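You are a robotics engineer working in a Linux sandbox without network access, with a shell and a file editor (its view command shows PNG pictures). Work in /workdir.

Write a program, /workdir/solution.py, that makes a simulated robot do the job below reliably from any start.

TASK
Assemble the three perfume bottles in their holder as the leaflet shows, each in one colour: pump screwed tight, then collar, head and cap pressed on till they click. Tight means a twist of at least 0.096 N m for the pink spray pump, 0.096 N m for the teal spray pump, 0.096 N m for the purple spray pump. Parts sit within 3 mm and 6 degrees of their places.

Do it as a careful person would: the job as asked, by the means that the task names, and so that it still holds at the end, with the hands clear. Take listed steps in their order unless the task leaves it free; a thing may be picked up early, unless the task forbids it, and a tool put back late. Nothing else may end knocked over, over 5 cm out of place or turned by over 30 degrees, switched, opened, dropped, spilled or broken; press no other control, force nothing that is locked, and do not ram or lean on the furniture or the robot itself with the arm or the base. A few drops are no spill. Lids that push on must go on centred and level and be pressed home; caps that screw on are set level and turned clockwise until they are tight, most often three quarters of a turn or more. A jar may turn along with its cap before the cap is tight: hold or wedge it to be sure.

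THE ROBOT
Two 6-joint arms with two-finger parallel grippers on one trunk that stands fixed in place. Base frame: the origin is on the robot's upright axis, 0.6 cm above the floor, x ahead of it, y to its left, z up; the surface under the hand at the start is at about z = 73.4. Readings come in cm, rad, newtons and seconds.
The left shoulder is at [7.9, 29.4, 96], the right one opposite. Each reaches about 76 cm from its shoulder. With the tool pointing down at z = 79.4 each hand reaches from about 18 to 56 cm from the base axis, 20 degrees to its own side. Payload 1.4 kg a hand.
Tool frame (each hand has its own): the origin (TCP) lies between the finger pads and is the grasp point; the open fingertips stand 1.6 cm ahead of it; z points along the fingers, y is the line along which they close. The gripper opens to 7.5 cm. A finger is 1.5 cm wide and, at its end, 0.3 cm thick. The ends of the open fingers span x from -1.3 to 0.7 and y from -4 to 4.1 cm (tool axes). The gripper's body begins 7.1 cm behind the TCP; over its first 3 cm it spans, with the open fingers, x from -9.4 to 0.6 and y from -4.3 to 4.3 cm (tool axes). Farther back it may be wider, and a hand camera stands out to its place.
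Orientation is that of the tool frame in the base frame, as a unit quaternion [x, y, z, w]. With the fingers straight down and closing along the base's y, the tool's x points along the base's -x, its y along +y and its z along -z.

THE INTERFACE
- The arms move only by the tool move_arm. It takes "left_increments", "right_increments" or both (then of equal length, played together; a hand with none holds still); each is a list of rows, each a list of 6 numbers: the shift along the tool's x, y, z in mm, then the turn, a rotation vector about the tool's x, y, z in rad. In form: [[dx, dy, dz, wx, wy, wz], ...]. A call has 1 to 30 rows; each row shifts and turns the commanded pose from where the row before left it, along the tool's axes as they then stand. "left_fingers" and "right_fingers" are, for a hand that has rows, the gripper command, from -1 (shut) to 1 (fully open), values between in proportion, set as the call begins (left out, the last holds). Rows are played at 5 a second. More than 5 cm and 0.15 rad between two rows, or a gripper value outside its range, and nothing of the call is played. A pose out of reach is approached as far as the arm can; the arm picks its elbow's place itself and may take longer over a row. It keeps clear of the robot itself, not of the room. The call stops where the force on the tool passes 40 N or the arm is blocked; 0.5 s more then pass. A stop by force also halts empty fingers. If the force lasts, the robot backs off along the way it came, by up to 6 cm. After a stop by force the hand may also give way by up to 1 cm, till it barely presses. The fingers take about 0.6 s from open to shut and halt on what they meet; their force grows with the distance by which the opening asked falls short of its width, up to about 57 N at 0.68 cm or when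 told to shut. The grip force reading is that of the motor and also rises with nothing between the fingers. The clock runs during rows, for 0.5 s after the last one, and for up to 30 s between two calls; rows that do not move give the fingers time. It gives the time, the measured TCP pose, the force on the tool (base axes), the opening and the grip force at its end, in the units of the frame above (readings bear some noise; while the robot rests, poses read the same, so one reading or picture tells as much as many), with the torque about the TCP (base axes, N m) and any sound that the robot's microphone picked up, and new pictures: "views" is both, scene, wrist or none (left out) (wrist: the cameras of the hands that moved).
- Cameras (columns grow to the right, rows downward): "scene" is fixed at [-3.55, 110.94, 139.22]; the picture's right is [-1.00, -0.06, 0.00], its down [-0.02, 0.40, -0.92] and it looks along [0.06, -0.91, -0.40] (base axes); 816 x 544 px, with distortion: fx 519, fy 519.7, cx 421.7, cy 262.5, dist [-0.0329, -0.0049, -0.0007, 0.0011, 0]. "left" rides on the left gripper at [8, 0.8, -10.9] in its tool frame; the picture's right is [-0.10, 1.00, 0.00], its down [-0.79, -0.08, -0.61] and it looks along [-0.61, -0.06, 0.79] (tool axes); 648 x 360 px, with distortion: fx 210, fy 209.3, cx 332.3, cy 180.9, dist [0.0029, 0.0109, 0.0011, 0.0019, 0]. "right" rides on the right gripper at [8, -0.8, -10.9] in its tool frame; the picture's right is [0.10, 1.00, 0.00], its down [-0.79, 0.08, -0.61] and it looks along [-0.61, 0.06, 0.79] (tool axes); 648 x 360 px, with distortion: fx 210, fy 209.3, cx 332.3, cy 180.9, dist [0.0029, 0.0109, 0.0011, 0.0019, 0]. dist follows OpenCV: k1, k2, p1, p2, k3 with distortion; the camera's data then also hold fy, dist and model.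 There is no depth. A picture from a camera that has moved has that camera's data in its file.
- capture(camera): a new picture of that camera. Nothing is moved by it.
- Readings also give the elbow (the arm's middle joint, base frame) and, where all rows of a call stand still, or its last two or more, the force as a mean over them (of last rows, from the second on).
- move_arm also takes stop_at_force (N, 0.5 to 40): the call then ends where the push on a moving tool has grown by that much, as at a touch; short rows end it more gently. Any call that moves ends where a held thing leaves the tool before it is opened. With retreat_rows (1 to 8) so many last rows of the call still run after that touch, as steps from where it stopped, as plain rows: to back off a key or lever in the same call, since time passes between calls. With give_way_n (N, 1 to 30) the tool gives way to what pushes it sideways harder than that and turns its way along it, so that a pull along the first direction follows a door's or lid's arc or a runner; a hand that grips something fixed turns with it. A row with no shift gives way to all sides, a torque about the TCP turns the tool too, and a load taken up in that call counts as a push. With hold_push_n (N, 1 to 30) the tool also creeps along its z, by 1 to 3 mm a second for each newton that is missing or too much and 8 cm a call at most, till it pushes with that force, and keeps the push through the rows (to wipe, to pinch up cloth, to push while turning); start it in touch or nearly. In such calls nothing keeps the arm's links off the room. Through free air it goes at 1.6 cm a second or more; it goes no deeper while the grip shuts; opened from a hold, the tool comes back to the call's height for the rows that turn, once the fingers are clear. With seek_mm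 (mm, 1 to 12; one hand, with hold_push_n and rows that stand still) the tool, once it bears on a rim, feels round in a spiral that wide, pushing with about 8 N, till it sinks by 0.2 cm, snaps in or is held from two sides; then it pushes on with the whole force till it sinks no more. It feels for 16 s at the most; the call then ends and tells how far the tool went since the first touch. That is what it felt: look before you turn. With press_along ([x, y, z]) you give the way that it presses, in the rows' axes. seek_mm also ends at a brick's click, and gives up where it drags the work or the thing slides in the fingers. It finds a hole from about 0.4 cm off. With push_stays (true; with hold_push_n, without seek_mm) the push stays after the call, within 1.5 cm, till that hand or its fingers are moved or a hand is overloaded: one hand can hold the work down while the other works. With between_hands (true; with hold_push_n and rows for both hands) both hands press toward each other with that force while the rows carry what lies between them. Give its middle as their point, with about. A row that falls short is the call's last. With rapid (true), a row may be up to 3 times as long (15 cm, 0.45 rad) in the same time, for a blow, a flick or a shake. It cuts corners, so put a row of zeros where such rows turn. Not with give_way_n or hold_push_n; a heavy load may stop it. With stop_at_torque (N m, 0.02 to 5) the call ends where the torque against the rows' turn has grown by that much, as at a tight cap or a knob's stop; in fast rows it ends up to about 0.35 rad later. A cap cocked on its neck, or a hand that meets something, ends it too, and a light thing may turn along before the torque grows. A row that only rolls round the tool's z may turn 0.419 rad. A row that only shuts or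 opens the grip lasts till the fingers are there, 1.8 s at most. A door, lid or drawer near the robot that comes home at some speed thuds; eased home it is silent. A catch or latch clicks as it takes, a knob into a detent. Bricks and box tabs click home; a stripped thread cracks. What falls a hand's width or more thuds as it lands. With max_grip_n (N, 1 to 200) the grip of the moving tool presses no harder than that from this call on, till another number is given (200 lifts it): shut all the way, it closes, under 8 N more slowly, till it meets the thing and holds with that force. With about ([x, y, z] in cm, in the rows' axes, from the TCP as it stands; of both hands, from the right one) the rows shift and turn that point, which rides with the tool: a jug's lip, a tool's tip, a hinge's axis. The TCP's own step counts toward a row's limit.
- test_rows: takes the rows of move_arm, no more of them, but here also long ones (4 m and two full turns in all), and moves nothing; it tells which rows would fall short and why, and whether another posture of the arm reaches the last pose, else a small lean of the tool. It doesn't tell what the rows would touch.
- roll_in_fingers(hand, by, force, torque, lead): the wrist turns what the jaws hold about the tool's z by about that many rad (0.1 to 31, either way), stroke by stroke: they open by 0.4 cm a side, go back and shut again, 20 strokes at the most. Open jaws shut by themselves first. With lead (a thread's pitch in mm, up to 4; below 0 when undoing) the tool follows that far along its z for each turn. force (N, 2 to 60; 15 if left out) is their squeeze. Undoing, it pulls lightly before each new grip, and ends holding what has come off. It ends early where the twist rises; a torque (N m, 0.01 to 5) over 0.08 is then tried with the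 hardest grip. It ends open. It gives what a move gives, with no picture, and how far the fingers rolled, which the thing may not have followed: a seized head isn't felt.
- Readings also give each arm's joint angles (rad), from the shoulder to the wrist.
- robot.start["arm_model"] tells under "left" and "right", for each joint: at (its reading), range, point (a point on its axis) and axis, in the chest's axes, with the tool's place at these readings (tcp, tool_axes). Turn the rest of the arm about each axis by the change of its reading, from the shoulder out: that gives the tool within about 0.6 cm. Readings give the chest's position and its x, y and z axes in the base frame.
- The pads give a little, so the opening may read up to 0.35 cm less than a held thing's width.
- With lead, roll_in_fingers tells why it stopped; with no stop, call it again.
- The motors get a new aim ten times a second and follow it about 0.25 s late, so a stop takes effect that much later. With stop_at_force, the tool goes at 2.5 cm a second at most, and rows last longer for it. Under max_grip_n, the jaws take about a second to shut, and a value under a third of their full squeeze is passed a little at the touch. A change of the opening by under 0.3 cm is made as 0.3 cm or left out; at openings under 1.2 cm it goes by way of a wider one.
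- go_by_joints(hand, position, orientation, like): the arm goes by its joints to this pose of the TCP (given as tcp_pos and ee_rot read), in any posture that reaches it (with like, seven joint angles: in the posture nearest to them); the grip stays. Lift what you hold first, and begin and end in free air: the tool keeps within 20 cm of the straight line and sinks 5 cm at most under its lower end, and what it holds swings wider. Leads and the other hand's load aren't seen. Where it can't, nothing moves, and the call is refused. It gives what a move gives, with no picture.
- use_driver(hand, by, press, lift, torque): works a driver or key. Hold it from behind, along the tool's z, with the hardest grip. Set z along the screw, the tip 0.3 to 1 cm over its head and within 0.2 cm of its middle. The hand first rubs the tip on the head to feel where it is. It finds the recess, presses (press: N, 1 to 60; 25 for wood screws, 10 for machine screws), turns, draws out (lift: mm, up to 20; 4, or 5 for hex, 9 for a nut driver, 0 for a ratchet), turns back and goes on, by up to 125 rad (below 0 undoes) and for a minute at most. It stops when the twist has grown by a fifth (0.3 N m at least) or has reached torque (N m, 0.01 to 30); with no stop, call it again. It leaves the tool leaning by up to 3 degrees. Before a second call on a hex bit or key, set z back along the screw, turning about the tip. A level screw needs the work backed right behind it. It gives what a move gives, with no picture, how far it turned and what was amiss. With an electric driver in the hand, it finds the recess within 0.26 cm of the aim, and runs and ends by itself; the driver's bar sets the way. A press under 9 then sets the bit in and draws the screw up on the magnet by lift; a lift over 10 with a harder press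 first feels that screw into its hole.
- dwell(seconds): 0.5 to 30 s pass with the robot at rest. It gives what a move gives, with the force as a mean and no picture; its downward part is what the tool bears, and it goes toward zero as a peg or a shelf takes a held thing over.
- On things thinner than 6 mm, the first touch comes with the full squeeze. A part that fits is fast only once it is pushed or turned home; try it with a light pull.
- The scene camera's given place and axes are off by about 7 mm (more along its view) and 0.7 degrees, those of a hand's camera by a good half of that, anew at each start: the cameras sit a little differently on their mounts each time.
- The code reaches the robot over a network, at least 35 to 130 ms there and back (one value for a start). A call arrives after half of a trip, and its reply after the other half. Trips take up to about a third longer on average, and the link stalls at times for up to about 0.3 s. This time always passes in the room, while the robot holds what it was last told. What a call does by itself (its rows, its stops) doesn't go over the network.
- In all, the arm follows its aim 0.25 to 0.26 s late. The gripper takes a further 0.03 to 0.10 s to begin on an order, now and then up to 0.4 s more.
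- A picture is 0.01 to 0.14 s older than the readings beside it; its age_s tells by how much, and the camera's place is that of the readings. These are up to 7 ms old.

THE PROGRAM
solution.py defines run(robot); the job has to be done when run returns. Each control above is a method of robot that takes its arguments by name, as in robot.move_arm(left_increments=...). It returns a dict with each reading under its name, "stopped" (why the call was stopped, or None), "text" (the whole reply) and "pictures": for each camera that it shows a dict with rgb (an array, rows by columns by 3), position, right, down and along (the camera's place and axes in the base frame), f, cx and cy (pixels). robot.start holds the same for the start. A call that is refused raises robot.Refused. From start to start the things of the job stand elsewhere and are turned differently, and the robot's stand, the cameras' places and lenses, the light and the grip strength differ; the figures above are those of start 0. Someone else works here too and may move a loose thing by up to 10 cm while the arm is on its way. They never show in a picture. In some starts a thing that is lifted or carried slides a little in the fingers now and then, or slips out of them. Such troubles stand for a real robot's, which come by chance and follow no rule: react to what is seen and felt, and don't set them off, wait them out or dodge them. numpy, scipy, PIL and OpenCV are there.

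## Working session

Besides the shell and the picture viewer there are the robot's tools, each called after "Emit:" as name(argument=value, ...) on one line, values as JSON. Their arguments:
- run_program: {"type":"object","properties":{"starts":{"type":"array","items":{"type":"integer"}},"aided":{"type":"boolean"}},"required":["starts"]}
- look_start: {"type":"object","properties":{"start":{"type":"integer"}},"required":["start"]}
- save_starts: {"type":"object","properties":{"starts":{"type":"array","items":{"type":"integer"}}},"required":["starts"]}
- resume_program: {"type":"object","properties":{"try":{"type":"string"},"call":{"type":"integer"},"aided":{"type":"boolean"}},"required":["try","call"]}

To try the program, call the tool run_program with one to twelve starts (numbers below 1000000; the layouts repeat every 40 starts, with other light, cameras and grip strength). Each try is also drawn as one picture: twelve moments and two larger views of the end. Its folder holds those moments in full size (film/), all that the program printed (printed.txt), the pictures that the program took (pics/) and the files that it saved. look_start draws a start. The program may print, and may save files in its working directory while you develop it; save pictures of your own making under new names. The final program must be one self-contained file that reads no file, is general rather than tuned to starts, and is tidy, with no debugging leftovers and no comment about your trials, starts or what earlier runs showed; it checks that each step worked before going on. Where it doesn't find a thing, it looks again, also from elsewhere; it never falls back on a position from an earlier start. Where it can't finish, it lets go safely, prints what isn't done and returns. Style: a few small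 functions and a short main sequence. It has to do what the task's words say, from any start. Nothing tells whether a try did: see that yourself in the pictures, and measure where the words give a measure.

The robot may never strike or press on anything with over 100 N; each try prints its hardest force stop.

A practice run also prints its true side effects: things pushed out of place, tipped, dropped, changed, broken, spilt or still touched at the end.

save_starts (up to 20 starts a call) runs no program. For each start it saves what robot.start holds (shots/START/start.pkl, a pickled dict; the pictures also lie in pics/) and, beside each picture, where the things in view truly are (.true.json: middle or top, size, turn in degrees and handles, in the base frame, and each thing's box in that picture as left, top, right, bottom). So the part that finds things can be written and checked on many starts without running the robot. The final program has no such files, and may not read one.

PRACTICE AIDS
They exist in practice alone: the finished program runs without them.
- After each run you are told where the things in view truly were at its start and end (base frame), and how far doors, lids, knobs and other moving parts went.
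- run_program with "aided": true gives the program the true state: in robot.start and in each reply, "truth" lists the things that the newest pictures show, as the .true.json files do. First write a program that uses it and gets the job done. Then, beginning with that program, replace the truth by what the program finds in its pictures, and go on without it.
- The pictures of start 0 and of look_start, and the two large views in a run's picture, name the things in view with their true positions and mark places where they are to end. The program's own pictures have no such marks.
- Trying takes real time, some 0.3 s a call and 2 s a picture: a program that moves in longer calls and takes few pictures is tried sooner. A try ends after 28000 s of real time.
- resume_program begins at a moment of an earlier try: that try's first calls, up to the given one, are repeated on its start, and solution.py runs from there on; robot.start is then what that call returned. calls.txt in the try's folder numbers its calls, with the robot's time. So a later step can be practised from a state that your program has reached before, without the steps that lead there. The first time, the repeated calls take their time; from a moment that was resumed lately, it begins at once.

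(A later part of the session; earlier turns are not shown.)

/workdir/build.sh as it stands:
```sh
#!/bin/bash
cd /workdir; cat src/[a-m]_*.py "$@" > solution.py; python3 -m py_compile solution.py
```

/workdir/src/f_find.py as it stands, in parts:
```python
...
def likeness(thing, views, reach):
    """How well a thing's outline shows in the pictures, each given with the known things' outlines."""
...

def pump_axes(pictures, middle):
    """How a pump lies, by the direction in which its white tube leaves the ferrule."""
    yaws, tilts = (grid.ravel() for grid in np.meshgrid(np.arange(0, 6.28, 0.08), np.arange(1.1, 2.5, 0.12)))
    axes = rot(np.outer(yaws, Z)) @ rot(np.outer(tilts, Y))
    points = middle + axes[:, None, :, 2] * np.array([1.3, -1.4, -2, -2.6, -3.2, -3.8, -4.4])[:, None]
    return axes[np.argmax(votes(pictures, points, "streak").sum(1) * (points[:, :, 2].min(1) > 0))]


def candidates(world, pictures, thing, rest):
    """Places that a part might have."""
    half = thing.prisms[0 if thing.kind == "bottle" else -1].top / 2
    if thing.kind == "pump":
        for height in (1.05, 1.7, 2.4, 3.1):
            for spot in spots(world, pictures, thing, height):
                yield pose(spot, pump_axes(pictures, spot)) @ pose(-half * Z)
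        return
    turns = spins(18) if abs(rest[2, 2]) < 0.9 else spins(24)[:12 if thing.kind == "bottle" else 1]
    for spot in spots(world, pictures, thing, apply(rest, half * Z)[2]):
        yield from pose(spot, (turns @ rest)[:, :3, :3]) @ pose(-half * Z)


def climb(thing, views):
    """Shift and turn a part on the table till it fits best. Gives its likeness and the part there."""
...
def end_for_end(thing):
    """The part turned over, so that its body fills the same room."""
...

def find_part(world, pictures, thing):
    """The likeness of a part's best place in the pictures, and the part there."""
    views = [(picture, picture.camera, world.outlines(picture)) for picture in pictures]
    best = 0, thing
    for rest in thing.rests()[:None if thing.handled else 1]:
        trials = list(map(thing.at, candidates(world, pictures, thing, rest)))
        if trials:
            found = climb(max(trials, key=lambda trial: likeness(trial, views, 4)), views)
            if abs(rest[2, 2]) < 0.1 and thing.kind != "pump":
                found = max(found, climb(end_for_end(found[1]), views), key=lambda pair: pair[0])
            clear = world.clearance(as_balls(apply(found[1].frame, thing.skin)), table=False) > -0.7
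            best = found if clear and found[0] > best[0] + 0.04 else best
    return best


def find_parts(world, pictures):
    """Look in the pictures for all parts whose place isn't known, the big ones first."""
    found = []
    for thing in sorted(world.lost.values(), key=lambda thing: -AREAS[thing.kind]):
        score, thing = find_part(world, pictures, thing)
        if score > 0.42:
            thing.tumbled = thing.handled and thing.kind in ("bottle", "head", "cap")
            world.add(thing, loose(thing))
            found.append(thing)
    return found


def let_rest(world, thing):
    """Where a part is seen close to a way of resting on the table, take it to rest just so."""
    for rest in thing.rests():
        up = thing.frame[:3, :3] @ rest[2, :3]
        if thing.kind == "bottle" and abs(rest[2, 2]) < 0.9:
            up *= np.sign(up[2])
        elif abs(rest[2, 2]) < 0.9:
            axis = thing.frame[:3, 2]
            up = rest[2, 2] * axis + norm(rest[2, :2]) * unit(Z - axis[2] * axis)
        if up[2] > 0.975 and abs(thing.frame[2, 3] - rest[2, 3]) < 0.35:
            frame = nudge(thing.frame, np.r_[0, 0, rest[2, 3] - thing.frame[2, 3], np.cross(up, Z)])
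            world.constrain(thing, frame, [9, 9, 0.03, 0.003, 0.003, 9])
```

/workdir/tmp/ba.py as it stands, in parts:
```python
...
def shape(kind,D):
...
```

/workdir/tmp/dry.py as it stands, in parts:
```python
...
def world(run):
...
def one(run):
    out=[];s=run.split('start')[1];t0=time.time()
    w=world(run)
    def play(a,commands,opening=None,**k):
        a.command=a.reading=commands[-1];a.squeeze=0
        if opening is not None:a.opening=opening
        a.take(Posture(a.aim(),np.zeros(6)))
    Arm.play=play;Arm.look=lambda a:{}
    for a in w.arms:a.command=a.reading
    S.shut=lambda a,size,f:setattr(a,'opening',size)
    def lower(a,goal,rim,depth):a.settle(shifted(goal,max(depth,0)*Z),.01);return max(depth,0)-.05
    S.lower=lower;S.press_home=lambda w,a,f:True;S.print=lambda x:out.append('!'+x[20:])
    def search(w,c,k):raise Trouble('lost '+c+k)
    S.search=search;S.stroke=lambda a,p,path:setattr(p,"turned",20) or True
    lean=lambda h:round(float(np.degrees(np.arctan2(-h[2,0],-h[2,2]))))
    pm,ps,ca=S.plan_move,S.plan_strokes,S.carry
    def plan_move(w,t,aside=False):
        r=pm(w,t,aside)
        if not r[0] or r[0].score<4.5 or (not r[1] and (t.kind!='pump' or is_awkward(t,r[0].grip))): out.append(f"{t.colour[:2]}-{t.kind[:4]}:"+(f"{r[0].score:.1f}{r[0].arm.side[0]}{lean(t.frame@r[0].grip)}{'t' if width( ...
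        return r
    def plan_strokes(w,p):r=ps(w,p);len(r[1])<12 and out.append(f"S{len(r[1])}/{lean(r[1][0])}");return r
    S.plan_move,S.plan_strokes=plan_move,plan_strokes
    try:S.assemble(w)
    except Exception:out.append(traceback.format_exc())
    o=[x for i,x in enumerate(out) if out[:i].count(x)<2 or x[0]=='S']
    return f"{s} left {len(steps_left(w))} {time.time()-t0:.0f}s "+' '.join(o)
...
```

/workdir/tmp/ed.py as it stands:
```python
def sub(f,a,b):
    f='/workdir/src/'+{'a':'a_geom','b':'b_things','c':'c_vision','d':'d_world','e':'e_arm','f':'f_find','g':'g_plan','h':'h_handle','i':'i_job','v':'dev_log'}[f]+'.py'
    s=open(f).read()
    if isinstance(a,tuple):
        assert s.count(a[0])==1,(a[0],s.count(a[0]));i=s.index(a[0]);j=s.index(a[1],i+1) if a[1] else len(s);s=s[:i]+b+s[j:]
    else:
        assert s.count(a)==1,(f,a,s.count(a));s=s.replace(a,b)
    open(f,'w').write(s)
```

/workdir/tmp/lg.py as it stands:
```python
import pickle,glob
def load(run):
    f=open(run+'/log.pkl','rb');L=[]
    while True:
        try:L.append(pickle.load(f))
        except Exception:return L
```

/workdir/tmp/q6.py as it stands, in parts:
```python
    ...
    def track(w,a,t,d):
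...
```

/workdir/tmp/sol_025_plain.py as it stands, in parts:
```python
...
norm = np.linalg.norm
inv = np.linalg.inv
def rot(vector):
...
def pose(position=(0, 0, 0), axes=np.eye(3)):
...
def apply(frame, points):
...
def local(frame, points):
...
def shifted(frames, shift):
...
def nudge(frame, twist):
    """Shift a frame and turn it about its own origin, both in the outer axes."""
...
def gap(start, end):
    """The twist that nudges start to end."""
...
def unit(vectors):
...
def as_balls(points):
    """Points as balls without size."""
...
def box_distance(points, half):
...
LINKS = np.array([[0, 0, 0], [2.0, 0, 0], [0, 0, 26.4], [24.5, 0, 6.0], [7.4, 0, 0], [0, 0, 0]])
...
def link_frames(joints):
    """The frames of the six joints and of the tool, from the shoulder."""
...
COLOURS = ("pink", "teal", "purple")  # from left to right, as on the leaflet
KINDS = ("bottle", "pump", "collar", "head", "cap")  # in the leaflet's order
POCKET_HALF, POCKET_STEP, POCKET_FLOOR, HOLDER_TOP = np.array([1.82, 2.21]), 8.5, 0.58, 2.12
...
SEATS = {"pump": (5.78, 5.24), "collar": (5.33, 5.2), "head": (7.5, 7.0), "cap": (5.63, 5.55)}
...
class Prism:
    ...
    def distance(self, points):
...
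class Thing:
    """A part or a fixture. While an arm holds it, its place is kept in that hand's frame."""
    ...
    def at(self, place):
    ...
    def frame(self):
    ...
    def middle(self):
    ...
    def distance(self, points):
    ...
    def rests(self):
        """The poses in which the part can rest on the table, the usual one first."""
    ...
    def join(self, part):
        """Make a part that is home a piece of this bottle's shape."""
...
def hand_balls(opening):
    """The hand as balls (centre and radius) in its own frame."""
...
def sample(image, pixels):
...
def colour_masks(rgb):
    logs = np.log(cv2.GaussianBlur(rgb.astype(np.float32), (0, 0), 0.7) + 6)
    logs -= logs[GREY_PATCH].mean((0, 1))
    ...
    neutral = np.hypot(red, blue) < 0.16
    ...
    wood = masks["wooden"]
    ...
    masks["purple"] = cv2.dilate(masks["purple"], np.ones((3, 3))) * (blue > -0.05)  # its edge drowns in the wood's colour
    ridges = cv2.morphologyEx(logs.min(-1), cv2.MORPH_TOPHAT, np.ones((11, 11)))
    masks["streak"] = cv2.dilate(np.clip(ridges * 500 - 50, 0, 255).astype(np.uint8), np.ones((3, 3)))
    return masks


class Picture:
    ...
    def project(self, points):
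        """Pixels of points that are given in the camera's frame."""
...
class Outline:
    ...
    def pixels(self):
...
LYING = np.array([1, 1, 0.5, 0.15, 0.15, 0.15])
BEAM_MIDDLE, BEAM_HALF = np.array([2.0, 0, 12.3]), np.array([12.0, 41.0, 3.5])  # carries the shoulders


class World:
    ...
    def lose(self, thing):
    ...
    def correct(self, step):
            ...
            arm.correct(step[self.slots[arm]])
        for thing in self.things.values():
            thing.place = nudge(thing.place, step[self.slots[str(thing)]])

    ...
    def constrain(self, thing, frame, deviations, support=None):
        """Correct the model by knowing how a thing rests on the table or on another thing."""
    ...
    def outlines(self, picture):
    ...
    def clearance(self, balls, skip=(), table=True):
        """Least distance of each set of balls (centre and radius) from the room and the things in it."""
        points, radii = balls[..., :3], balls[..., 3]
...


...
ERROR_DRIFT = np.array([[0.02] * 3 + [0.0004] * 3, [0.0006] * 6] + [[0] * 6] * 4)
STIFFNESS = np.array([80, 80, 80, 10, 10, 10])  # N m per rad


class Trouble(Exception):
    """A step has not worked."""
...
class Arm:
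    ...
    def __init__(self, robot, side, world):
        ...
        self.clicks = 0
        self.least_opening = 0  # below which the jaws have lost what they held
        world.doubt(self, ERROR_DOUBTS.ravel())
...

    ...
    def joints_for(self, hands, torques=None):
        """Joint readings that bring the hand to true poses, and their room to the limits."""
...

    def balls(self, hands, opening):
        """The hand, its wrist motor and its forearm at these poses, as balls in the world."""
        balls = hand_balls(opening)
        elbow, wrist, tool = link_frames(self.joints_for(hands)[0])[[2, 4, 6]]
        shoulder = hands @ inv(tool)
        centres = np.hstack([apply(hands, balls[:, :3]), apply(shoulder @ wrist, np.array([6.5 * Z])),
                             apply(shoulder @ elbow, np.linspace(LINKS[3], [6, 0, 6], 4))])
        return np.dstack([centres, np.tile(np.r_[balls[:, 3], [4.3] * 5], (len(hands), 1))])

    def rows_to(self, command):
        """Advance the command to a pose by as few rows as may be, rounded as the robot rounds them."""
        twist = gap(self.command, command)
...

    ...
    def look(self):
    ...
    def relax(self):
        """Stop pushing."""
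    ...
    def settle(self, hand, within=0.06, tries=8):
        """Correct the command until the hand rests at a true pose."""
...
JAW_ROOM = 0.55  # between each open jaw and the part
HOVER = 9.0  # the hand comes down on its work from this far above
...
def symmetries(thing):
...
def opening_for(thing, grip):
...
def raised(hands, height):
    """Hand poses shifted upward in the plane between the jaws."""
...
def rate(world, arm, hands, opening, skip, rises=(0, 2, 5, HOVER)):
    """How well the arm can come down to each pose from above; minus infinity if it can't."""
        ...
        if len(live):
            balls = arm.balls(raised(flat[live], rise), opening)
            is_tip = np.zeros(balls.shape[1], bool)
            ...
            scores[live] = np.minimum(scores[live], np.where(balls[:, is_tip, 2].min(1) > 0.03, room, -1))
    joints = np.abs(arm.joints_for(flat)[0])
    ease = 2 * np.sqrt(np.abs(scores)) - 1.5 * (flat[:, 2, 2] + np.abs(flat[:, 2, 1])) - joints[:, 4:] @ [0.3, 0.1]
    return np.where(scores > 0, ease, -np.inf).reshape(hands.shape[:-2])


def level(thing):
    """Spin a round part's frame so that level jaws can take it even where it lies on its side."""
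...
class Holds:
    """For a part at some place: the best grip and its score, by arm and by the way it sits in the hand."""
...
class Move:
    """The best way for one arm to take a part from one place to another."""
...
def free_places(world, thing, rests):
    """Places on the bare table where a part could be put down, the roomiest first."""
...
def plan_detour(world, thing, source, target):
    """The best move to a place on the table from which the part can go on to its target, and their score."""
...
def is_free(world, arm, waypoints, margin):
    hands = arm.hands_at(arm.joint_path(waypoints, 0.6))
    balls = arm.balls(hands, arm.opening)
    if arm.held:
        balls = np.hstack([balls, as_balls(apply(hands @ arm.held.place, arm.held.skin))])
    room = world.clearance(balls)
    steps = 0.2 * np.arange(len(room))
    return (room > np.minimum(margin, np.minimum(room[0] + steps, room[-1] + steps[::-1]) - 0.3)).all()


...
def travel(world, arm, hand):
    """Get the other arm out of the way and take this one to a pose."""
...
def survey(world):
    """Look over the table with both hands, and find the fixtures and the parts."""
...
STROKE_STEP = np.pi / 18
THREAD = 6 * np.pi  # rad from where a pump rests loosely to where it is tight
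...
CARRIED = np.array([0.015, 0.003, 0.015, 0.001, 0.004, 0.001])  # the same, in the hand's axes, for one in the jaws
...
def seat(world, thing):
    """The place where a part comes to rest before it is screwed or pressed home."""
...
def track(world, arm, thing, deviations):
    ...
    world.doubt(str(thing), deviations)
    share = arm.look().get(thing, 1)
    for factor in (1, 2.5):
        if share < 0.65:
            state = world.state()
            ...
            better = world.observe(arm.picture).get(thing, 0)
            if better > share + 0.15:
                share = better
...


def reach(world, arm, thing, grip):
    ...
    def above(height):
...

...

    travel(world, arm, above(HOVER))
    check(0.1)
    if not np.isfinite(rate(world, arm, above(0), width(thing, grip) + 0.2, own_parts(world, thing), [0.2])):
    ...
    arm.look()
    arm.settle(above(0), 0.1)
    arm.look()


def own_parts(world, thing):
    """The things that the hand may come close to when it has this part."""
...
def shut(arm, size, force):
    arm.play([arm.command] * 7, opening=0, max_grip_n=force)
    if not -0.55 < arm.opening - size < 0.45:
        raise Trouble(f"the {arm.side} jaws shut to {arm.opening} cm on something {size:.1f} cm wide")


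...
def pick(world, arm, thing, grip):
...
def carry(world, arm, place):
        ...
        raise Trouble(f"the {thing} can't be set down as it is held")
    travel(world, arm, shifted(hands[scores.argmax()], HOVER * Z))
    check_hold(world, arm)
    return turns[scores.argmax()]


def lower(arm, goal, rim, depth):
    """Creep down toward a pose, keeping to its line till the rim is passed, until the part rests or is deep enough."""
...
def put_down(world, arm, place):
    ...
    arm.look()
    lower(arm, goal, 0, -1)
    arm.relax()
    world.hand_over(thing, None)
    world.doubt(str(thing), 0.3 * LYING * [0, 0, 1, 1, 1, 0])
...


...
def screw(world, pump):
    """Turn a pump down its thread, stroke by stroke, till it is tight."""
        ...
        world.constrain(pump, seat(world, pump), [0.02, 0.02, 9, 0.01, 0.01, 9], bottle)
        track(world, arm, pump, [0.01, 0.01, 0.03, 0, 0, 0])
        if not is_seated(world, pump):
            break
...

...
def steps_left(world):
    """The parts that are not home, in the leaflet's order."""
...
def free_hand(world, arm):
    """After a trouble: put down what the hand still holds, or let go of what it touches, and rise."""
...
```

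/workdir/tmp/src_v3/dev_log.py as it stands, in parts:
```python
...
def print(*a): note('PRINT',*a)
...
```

```bash
cd /workdir/tmp && export OMP_NUM_THREADS=1; cat > q11.py <<'E'
from rp import *
def rods(pictures,points,sat,sh):
    total=0
    for picture in pictures:
        seen=local(picture.camera,points);pixels=picture.project(seen)
        across=unit((pixels[:,:1]-pixels[:,-1:])[...,::-1]*[1,-1])
        scale=picture.focal[0]/np.maximum(seen[...,2:],5)
        shade=lambda o:np.log(sample(picture.rgb,pixels+o*across).min(-1)+.03)
        ridge=np.max([shade(d*scale) for d in (-sh,0,sh)],0)-np.maximum(*[shade(d*(.35*scale+1.5)) for d in(-1,1)])
        total=total+np.clip(ridge/sat,-.3,1)*sample(picture.free,pixels)*(seen[...,2]>5)/norm(seen,axis=-1)
    return total.sum(1)
yaws,tilts=(g.ravel() for g in np.meshgrid(np.arange(0,6.28,.08),np.arange(1.1,2.5,.12)))
axes=rot(np.outer(yaws,Z))@rot(np.outer(tilts,Y));res=[];rng=np.random.default_rng(0)
V=[(.3,.15),(.6,.15),(.6,.25),(1,.2)]
for f in sorted(glob.glob('w[0-9]*.pkl')):
    w=pickle.load(open(f,'rb'));s=int(f[1:-4]);H=w.things['pale','holder'].frame
    for c in COLOURS:
        t=w.things.get((c,'pump'))
        if t:m,ax=t.middle,t.frame[:3,2]
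        elif s==25:m,ax=apply(H,np.array([2.5,.5,3.15])),rot(np.radians(-126)*Z)[:,0]
        elif s==27:m,ax=apply(H,np.array([.2,.8,1.8])),rot(np.radians(-146)*Z)[:,0]
        near=axes[:,:,2]@ax>.8;r=[];m=m+rng.normal(0,.15,3)
        for k in V:
            v=rods(w.overview,m+axes[:,None,:,2]*np.array([1.3,-2,-2.6,-3.2,-3.8,-4.3,-4.8])[:,None],*k);r+=[v[near].max(),v[~near].max()]
        res.append([s]+r)
res=np.array(res)
for i in range(len(V)):
    q=res[:,2+2*i]/res[:,1+2*i];o=np.argsort(-q)[:6];print(V[i],np.median(q),res[o,0],q[o],res[:,1+2*i].min())
E
time python q11.py
```

```text
(0.3, 0.15) 0.37487483208710765 [16. 22. 15. 30. 10.  3.] [1.01 1.   0.96 0.92 0.91 0.89] 0.49602673317336904
(0.6, 0.15) 0.35972955812472784 [16. 15. 22.  3. 30. 25.] [1.04 0.95 0.95 0.9  0.9  0.88] 0.4636961212043124
(0.6, 0.25) 0.4094255834048511 [16. 15. 22. 30.  3. 27.] [1.03 0.97 0.95 0.95 0.9  0.87] 0.4726163244176016
(1, 0.2) 0.38773135458739116 [16. 15. 25.  3. 30. 30.] [1.05 0.95 0.92 0.91 0.9  0.88] 0.39090944786871656
real	0m26.867s
user	0m25.086s
sys	0m0.918s
```

```bash
cd /workdir/tmp && export OMP_NUM_THREADS=1; sed -i 's/^V=.*/V=[(.5,.15)]/; s/;r+=\[v\[near\].max(),v\[~near\].max()\]/&\n            if r[1]>.75*r[0]:b=axes[~near][v[~near].argmax(),:,2];g=axes[near][v[near].argmax(),:,2];print(s,c,round(r[1]\/r[0],2),m,"true",ax,"best",g,"wrong",b)/' q11.py; python q11.py
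```

```text
10 pink 0.88 [55.45 -5.03  1.01] true [ 0.   -0.99 -0.11] best [-0.07 -1.   -0.01] wrong [ 0.54 -0.52 -0.67]
15 pink 0.96 [63.55  2.09  1.03] true [-0.19  0.95  0.23] best [ 0.21  0.97 -0.13] wrong [ 0.28  0.93 -0.25]
15 teal 0.76 [59.54 -6.26  1.11] true [-0.41  0.91 -0.03] best [-0.42  0.91 -0.01] wrong [ 0.36  0.74 -0.57]
16 pink 1.03 [55.87 -2.42  1.32] true [-0.25  0.97 -0.01] best [-0.19  0.98 -0.01] wrong [ 0.32  0.82 -0.47]
22 pink 0.99 [ 55.77 -13.97   1.19] true [ 0.07  1.   -0.03] best [ 0.13  0.99 -0.01] wrong [ 0.7  -0.26 -0.67]
24 teal 0.83 [58.15 10.52  0.83] true [0.24 0.97 0.02] best [ 0.36  0.92 -0.13] wrong [ 0.66  0.58 -0.47]
25 teal 0.88 [43.01 17.96  0.88] true [-0.97 -0.25 -0.02] best [-0.96 -0.29 -0.01] wrong [ 0.71  0.53 -0.47]
27 teal 0.8 [58.73 -0.95  1.17] true [ 0.19  0.98 -0.03] best [ 0.21  0.98 -0.01] wrong [-0.3   0.84  0.45]
3 pink 0.79 [ 48.58 -37.99   0.73] true [-0.47 -0.86 -0.21] best [-0.65 -0.75  0.11] wrong [ 0.01 -0.75 -0.67]
3 purple 0.89 [ 59.28 -10.93   1.14] true [ 0.1   1.   -0.01] best [ 0.05  1.   -0.01] wrong [ 0.69  0.44 -0.57]
30 pink 0.83 [55.46  0.24  1.24] true [-0.18 -0.98  0.06] best [-0.23 -0.97  0.11] wrong [ 0.45 -0.59 -0.67]
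30 teal 0.89 [ 64.92 -16.01   1.02] true [-0.25  0.97  0.04] best [-0.19  0.98 -0.01] wrong [ 0.27  0.89 -0.36]
(0.5, 0.15) 0.36156738339828975 [16. 22. 15.  3. 30. 10.] [1.03 0.99 0.96 0.89 0.89 0.88] 0.4785754737211307
```

```bash
cd /workdir/tmp && python - <<'E'
from ed import sub
# --- the robot's own body, in the frame of the readings
sub('d','BEAM_MIDDLE, BEAM_HALF = np.array([2.0, 0, 12.3]), np.array([12.0, 41.0, 3.5])  # carries the shoulders\n','')
sub('d',('        """Least distance of each set of balls','        for thing in self.things.values():\n            if thing not in skip'),
'''        """Least distance of each set of balls (centre and radius) from the table and the things on it."""
        points, radii = balls[..., :3], balls[..., 3]
        room = (points[..., 2] - radii).min(-1) + (0 if table else np.inf)
''')
sub('e','STIFFNESS = np.array([80, 80, 80, 10, 10, 10])  # N m per rad\n','''STIFFNESS = np.array([80, 80, 80, 10, 10, 10])  # N m per rad
BEAM_MIDDLE, BEAM_HALF = np.array([0, 0, 83.3]), np.array([16.3, 43, 4.3])  # carries the shoulders; base frame
SHOULDER_HALF = np.array([7.0, 7.0, 6.0])
''')
sub('e',('    def balls(self, hands','    def rows_to'),'''    def balls(self, hands, opening):
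        """The hand, its wrist motor and its forearm at these poses as balls, and their room to the robot's body."""
        balls = hand_balls(opening)
        elbow, wrist, tool = shifted(link_frames(self.joints_for(hands)[0])[[2, 4, 6]], self.shoulder)
        centres = np.hstack([apply(tool, balls[:, :3]), apply(wrist, np.array([6.5 * Z])),
                             apply(elbow, np.linspace(LINKS[3], [6, 0, 6], 4))])
        radii = np.tile(np.r_[balls[:, 3], [4.3] * 5], (len(hands), 1))
        room = np.minimum(box_distance(centres - BEAM_MIDDLE, BEAM_HALF), box_distance(centres - self.shoulder, SHOULDER_HALF))
        return np.dstack([apply(hands @ inv(tool), centres), radii]), (room - radii).min(1)

''')
sub('e','''        self.least_opening = 0  # below''','''        self.tried = []  # hand poses that have been worked at since the last success
        self.least_opening = 0  # below''')
sub('g',('            balls = arm.balls(raised','    joints = np.abs(arm.joints_for(flat)'),'''            balls, room = arm.balls(raised(flat[live], rise), opening)
            is_tip = np.zeros(balls.shape[1], bool)
            is_tip[:len(hand_balls(0))] = hand_balls(0)[:, 2] > -1
            room = np.min([room, world.clearance(balls[:, is_tip], skip, table=False) - 0.1,
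                           world.clearance(balls[:, ~is_tip], skip) - 0.4], axis=0)
            scores[live] = np.minimum(scores[live], np.where(balls[:, is_tip, 2].min(1) > 0.03, room, -1))
''')
sub('g','''    return np.where(scores > 0, ease''','''    for tried in arm.tried:
        ease -= 1.5 * np.exp(-norm((flat - tried) * [1, 1, 1, 0.25], axis=(1, 2)))
    return np.where(scores > 0, ease''')
sub('g','''    balls = arm.balls(hands, arm.opening)
''','''    balls, room = arm.balls(hands, arm.opening)
''')
sub('g','    room = world.clearance(balls)\n','    room = np.minimum(room + 1, world.clearance(balls))\n')
# --- pumps
sub('c',('    ridges = cv2.morphologyEx','    return masks'),'')
sub('f',('def pump_axes(','def candidates'),'''def streaks(pictures, lines):
    """How plainly the pictures show a white streak along each row of points."""
    total = 0
    for picture in pictures:
        seen = local(picture.camera, lines)
        pixels, scale = picture.project(seen), picture.focal[0] / np.maximum(seen[..., 2:], 5)
        across = unit((pixels[:, :1] - pixels[:, -1:])[..., ::-1] * [1, -1])
        offsets = np.array([-0.15 * scale, 0 * scale, 0.15 * scale, -0.35 * scale - 1.5, 0.35 * scale + 1.5])
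        shades = np.log([sample(picture.rgb, places).min(-1) + 0.03 for places in pixels + offsets * across])
        ridge = np.clip(2 * (shades[:3].max(0) - shades[3:].max(0)), -0.3, 1)
        total = total + ridge * sample(picture.free, pixels) * (seen[..., 2] > 5) / norm(seen, axis=-1)
    return total.sum(1)


def pump_axes(world, pictures, middle):
    """How a pump lies, by the direction in which its white tube leaves the ferrule."""
    may_lean = world.clearance(as_balls(middle[None]), table=False) < 5
    tilts = np.arange(-0.36, 0.9, 0.12) if may_lean else [0]
    yaws, tilts = (grid.ravel() for grid in np.meshgrid(np.arange(0, 6.28, 0.08), tilts))
    axes = rot(np.outer(yaws, Z)) @ rot(np.outer(tilts + np.pi / 2, Y))
    lines = middle + axes[:, None, :, 2] * np.array([1.3, -2, -2.6, -3.2, -3.8, -4.3, -4.8])[:, None]
    clear = world.clearance(as_balls(lines)) > -0.3
    return axes[np.argmax(streaks(pictures, lines) * (1 - 0.4 * np.abs(tilts)) * clear)]


''')
sub('f','(1.05, 1.7, 2.4, 3.1):','(1.05, 1.8, 2.5, 3.15):')
sub('f','pump_axes(pictures, spot)','pump_axes(world, pictures, spot)')
sub('f',('def find_part(','def find_parts'),'''def find_part(world, pictures, thing):
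    """The likeness of a part's best place in the pictures, and the part there."""
    def has_room(trial):
        return world.clearance(as_balls(apply(trial.frame, thing.skin)), table=False) > -0.6

    views = [(picture, picture.camera, world.outlines(picture)) for picture in pictures]
    best = 0, thing
    for rest in thing.rests()[:None if thing.handled else 1]:
        trials = list(filter(has_room, map(thing.at, candidates(world, pictures, thing, rest))))
        if trials:
            found = climb(max(trials, key=lambda trial: likeness(trial, views, 4)), views)
            if abs(rest[2, 2]) < 0.1 and thing.kind != "pump":
                found = max(found, climb(end_for_end(found[1]), views), key=lambda pair: pair[0])
            best = found if found[0] > best[0] + 0.04 else best
    if thing.handled and (thing.kind == "bottle" or (thing.colour, "bottle") in world.things):
        seated = thing.at(seat(world, thing))
        best = max(best, (likeness(seated, views, 1) - 0.1, seated), key=lambda pair: pair[0])
    return best


''')
sub('f',('def let_rest(',None),'''def let_rest(world, thing):
    """Where a part is seen close to a way of resting on the table, take it to rest just so."""
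    alone = world.clearance(as_balls(apply(thing.frame, thing.skin)), [thing], table=False) > 0.8
    for rest in thing.rests():
        up = thing.frame[:3, :3] @ rest[2, :3]
        if thing.kind == "bottle" and abs(rest[2, 2]) < 0.9:
            up *= np.sign(up[2])
        elif abs(rest[2, 2]) < 0.9:
            axis = thing.frame[:3, 2]
            up = rest[2, 2] * axis + norm(rest[2, :2]) * unit(Z - axis[2] * axis)
        if up[2] > (0.9 if alone else 0.975) and abs(thing.frame[2, 3] - rest[2, 3]) < (1 if alone else 0.35):
            frame = nudge(thing.frame, np.r_[0, 0, rest[2, 3] - thing.frame[2, 3], np.cross(up, Z)])
            world.constrain(thing, frame, [9, 9, 0.03, 0.003, 0.003, 9])
''')
# --- tracking
sub('h','share < 0.65:','share < 0.42:')
sub('h','better > share + 0.15','better > share + 0.2')
sub('h','''    arm.settle(above(0), 0.1)
    arm.look()
''','''    arm.settle(above(0), 0.1)
    if norm(gap(arm.hand, above(0))[:3]) > 0.7:
        raise Trouble(f"the {arm.side} hand doesn't get to the {thing}")
    arm.look()
''')
sub('h','''    travel(world, arm, above(HOVER))
''','''    arm.tried.append(above(0))
    travel(world, arm, above(HOVER))
''')
sub('h','    if not -0.55 < arm.opening - size < 0.45:','    if not max(size - 0.55, 0.04) < arm.opening < size + 0.45:')
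sub('h','''    travel(world, arm, shifted(hands[scores.argmax()], HOVER * Z))
''','''    arm.tried.append(hands[scores.argmax()])
    travel(world, arm, shifted(arm.tried[-1], HOVER * Z))
''')
sub('h','''    lower(arm, goal, 0, -1)
    arm.relax()
''','''    height = lower(arm, goal, 0, -1)
    arm.relax()
    if height > 1.5:
        raise Trouble(f"the {thing} doesn't get down to the table")
''')
sub('h','''        track(world, arm, pump, [0.01, 0.01, 0.03, 0, 0, 0])
''','''        arm.look()
''')
E
sed -n '/^def plan_move/,/^def upright/p' ../src/i_job.py | head -5 >/dev/null
```

```text
(no output)
```

```bash
cd /workdir/tmp && python - <<'E'
from ed import sub
sub('h',('def seat(world','def track'),'''def pocket(world, colour):
    offset = [0, POCKET_STEP * (1 - COLOURS.index(colour)), POCKET_FLOOR]
    return world.things["pale", "holder"].frame @ pose(offset, rot(Z * np.pi / 2))


def seat(world, thing):
    """The place where a part comes to rest before it is screwed or pressed home."""
    if thing.kind == "bottle":
        return pocket(world, thing.colour)
    return pose(apply(world.things[thing.colour, "bottle"].frame, SEATS[thing.kind][0] * Z))


def is_seated(world, thing):
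    off, margin = inv(seat(world, thing)) @ thing.frame, 1.2 if thing.turned else 0.4
    return norm(off[:2, 3]) < margin and -1.2 < off[2, 3] < margin and off[2, 2] > 0.99


''')
sub('h','''    for _ in range(int(1.5 * THREAD / STROKE_STEP / (len(path) - 1))):
''','''    while pump.turned < 2 * THREAD:
''')
sub('h','''        if not is_seated(world, pump):
            break
''','')
sub('h','    thing.handled = True\n','    thing.handled, thing.turned = True, 0\n')
sub('i',('def plan_move','    pick(world, move.arm, thing, move.grip)\n    if not to_seat'),'''def with_bottles(world):
    """The room with stand-ins for the finished bottles in the holder."""
    later = copy.copy(world)
    later.things = dict(world.things)
    for colour in COLOURS:
        later.things[colour, "finished"] = Thing("bottle", colour, pocket(world, colour))
        later.things[colour, "finished"].join(Thing("cap", colour))
    return later


def loose_parts(world):
    return [thing for thing in world.things.values()
            if thing.kind in KINDS and not (thing.kind == "bottle" and is_seated(world, thing))]


def will_be_shut_in(world, thing):
    level(thing)
    return Holds(with_bottles(world), thing, thing.frame, loose_parts(world)).scores.max() < 2


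def plan_move(world, thing, aside=False):
    """A part's next move, and whether that goes to its seat rather than to a better place on the table."""
    let_rest(world, thing)
    level(thing)
    frame = shifted(pocket(world, thing.colour), SEATS.get(thing.kind, [0])[0] * Z)
    source = Holds(world, thing, thing.frame, own_parts(world, thing))
    target = Holds(world, thing, frame, [world.things.get((thing.colour, "bottle"))], awkward=False)
    move = Move(world, source, target)
    if aside or move.score < 4:
        detour, score = plan_detour(with_bottles(world) if aside else world, thing, source, target)
        if aside or score > move.score:
            return detour, False
    return move if np.isfinite(move.score) else None, True


def parts_near(world, thing, balls):
    """The other loose parts that come close to these balls, the nearest first."""
    gaps = {other: (other.distance(balls[..., :3]) - balls[..., 3]).min() for other in loose_parts(world)}
    return sorted((other for other in gaps if gaps[other] < 0.8 and other is not thing), key=gaps.get)


def blockers(world, thing, frame):
    """The loose parts that are where the hand would best hold a part at this place."""
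    holds = Holds(world, thing, frame, loose_parts(world) + own_parts(world, thing.at(frame)))
    best = Move(world, holds, holds)
    hands = np.array([raised(frame @ best.grip, rise) for rise in (0, 2, 5)])
    return parts_near(world, thing, best.arm.balls(hands, opening_for(thing, best.grip))[0]) if best.score > -np.inf else []


def set_aside(world, things):
    """Take the first of these parts that can be gripped to a free place, or else one that is in their way."""
    for thing in things:
        move = plan_move(world, thing, aside=True)[0]
        if move:
            pick(world, move.arm, thing, move.grip)
            return put_down(world, move.arm, move.target)
        things += [other for other in blockers(world, thing, thing.frame) if other not in things]
    raise Trouble("there is no room for the jaws")


def advance(world, thing):
    """Do the next thing that brings a part nearer to being home."""
    place = seat(world, thing)
    if thing.kind == "pump" and is_seated(world, thing) and thing.turned < 2 * THREAD:
        return screw(world, thing)
    if in_the_way := parts_near(world, thing, as_balls(apply(place, thing.skin) + np.arange(3)[:, None, None] * Z)):
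        return set_aside(world, in_the_way)
    move, to_seat = plan_move(world, thing)
    if not move:
        return set_aside(world, blockers(world, thing, thing.frame) + blockers(world, thing, place))
''')
sub('i',('    if arm.held:\n        track(world','def withdraw_hands'),'''    if arm.held:
        track(world, arm, thing, 4 * CARRIED)
        put_down(world, arm, safe_place(world, arm, thing))


def safe_place(world, arm, thing):
    """A place on the table for the held part: at rest if may be, or else just as it hangs."""
    axes = thing.frame[:3, :3]
    for rests, least in itertools.product((thing.rests(), [pose(-(thing.skin @ axes[2]).min() * Z, axes)]), (2, -np.inf)):
        for place in free_places(world, thing, rests):
            if rate_places(world, arm, place)[0].max() > least:
                return place
    raise Trouble(f"there is no place for the {thing}")


def attempt(world, step, work):
    """Clear up after earlier troubles; then look for the part or, if its place is known, work on it."""
    try:
        for arm in world.arms:
            if arm.held or arm.hand[2, 3] < HOVER or arm.squeeze > 3:
                free_hand(world, arm)
        for thing in [thing for thing in world.things.values() if thing.kind in KINDS and thing.misses > 3]:
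            world.lose(thing)
        if step in world.lost:
            return search(world, *step)
        work(world, world.things[step])
        for arm in world.arms:
            arm.tried.clear()
    except Trouble as trouble:
        print(f"Trying again, since {trouble}.")


def fetch_early(world):
    """Find the parts that haven't shown yet, and bring out those that the bottles would shut in."""
    for kind, colour in itertools.product(KINDS, COLOURS):
        for _ in range(4):
            thing = world.things.get((colour, kind))
            if thing and (kind == "bottle" or not will_be_shut_in(world, thing)):
                break
            attempt(world, (colour, kind), lambda world, thing: set_aside(world, [thing]))


def assemble(world):
    """Work through the steps. Of the parts of one kind, the one that has had the fewest tries comes next."""
    tries = collections.Counter()
    while steps := [step for step in steps_left(world) if all(tries[step[0], kind] < 12 for kind in KINDS)]:
        step = min((step for step in steps if step[1] == steps[0][1]), key=lambda step: tries[step] // 3)
        if world.lost and step not in world.lost and not tries[step]:
            attempt(world, next(iter(world.lost)), None)
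        else:
            attempt(world, step, advance)
        tries[step] += 1


''')
sub('h',('def carry(','    if not np.isfinite(scores.max()):\n        raise Trouble(f"the {thing} can'),'''def rate_places(world, arm, place):
    """The scores of the hand poses that bring the held part to a place, and these poses."""
    thing = arm.held
    hands = place @ symmetries(thing) @ inv(thing.place)
    return rate(world, arm, hands, arm.opening + JAW_ROOM, own_parts(world, thing), (0.4, 2, 5, HOVER - 1)), hands


def carry(world, arm, place):
    """Take the held part to above a place. Gives the turn about its own axis that suits the arm."""
    thing, (scores, hands) = arm.held, rate_places(world, arm, place)
''')
sub('h','    return turns[scores.argmax()]','    return symmetries(thing)[scores.argmax()]')
sub('i','        survey(world)\n','        survey(world)\n        fetch_early(world)\n')
E
sed -i 's/try:S.assemble(w)/try:S.fetch_early(w);out.append("|");S.assemble(w)/; s/(not r\[1\] and (t.kind/aside or (not r[1] and (t.kind/' dry.py
cd .. && ./build.sh && python tmp/names.py; cd tmp; export OMP_NUM_THREADS=1; timeout 570 python dry.py '025_*' '020_start[01347]' '023_start1[58]'
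```

```text
unused {'CORNERS'}
0 left 0 64s pi-head:6.4r6>T |
1 left 0 47s pu-pump:3.6r13t>T | pi-pump:4.2r24>-66
3 left 0 42s | S11/30
4 left 6 48s pi-coll:NONE !there is no room for the jaws. pi-coll:NONE !there is no room for the jaws. pu-coll:NONE pu-coll:NONE | S9/36 pu-pump:4.8r30t>T S7/48
7 left 0 52s pi-pump:4.4r24t>T |
15 left 0 48s pi-pump:4.4l18t>T | S10/30 te-pump:3.4l42>-48
18 left 0 64s pu-head:4.1l-6o>T | pi-pump:4.1l-24>66 !there is less room round the pink pump than it seemed. pu-pump:4.7r6t>T
20 left 0 54s | te-pump:4.7r6o>T pu-pump:5.5r6t>T
21 left 0 40s | pi-pump:4.9r30t>T
22 left 0 51s |
23 left 0 58s te-coll:6.2l36>T | te-pump:5.1r6t>T S10/36
24 left 0 57s | pi-pump:4.8l18t>T te-pump:5.1l6o>T
25 left 0 56s pu-head:4.2r0o>T | pi-pump:5.4l19>T
26 left 0 60s |
27 left 0 49s pi-pump:5.0r31t>T pu-pump:4.5r4t>T | S11/30
28 left 3 56s pu-pump:4.0r30t>T pi-coll:NONE !there is no room for the jaws. pi-coll:NONE !there is no room for the jaws. | pu-bott:6.9l12>T S10/30
30 left 0 46s | pi-pump:5.1l12t>T te-pump:4.8r0t>T
```

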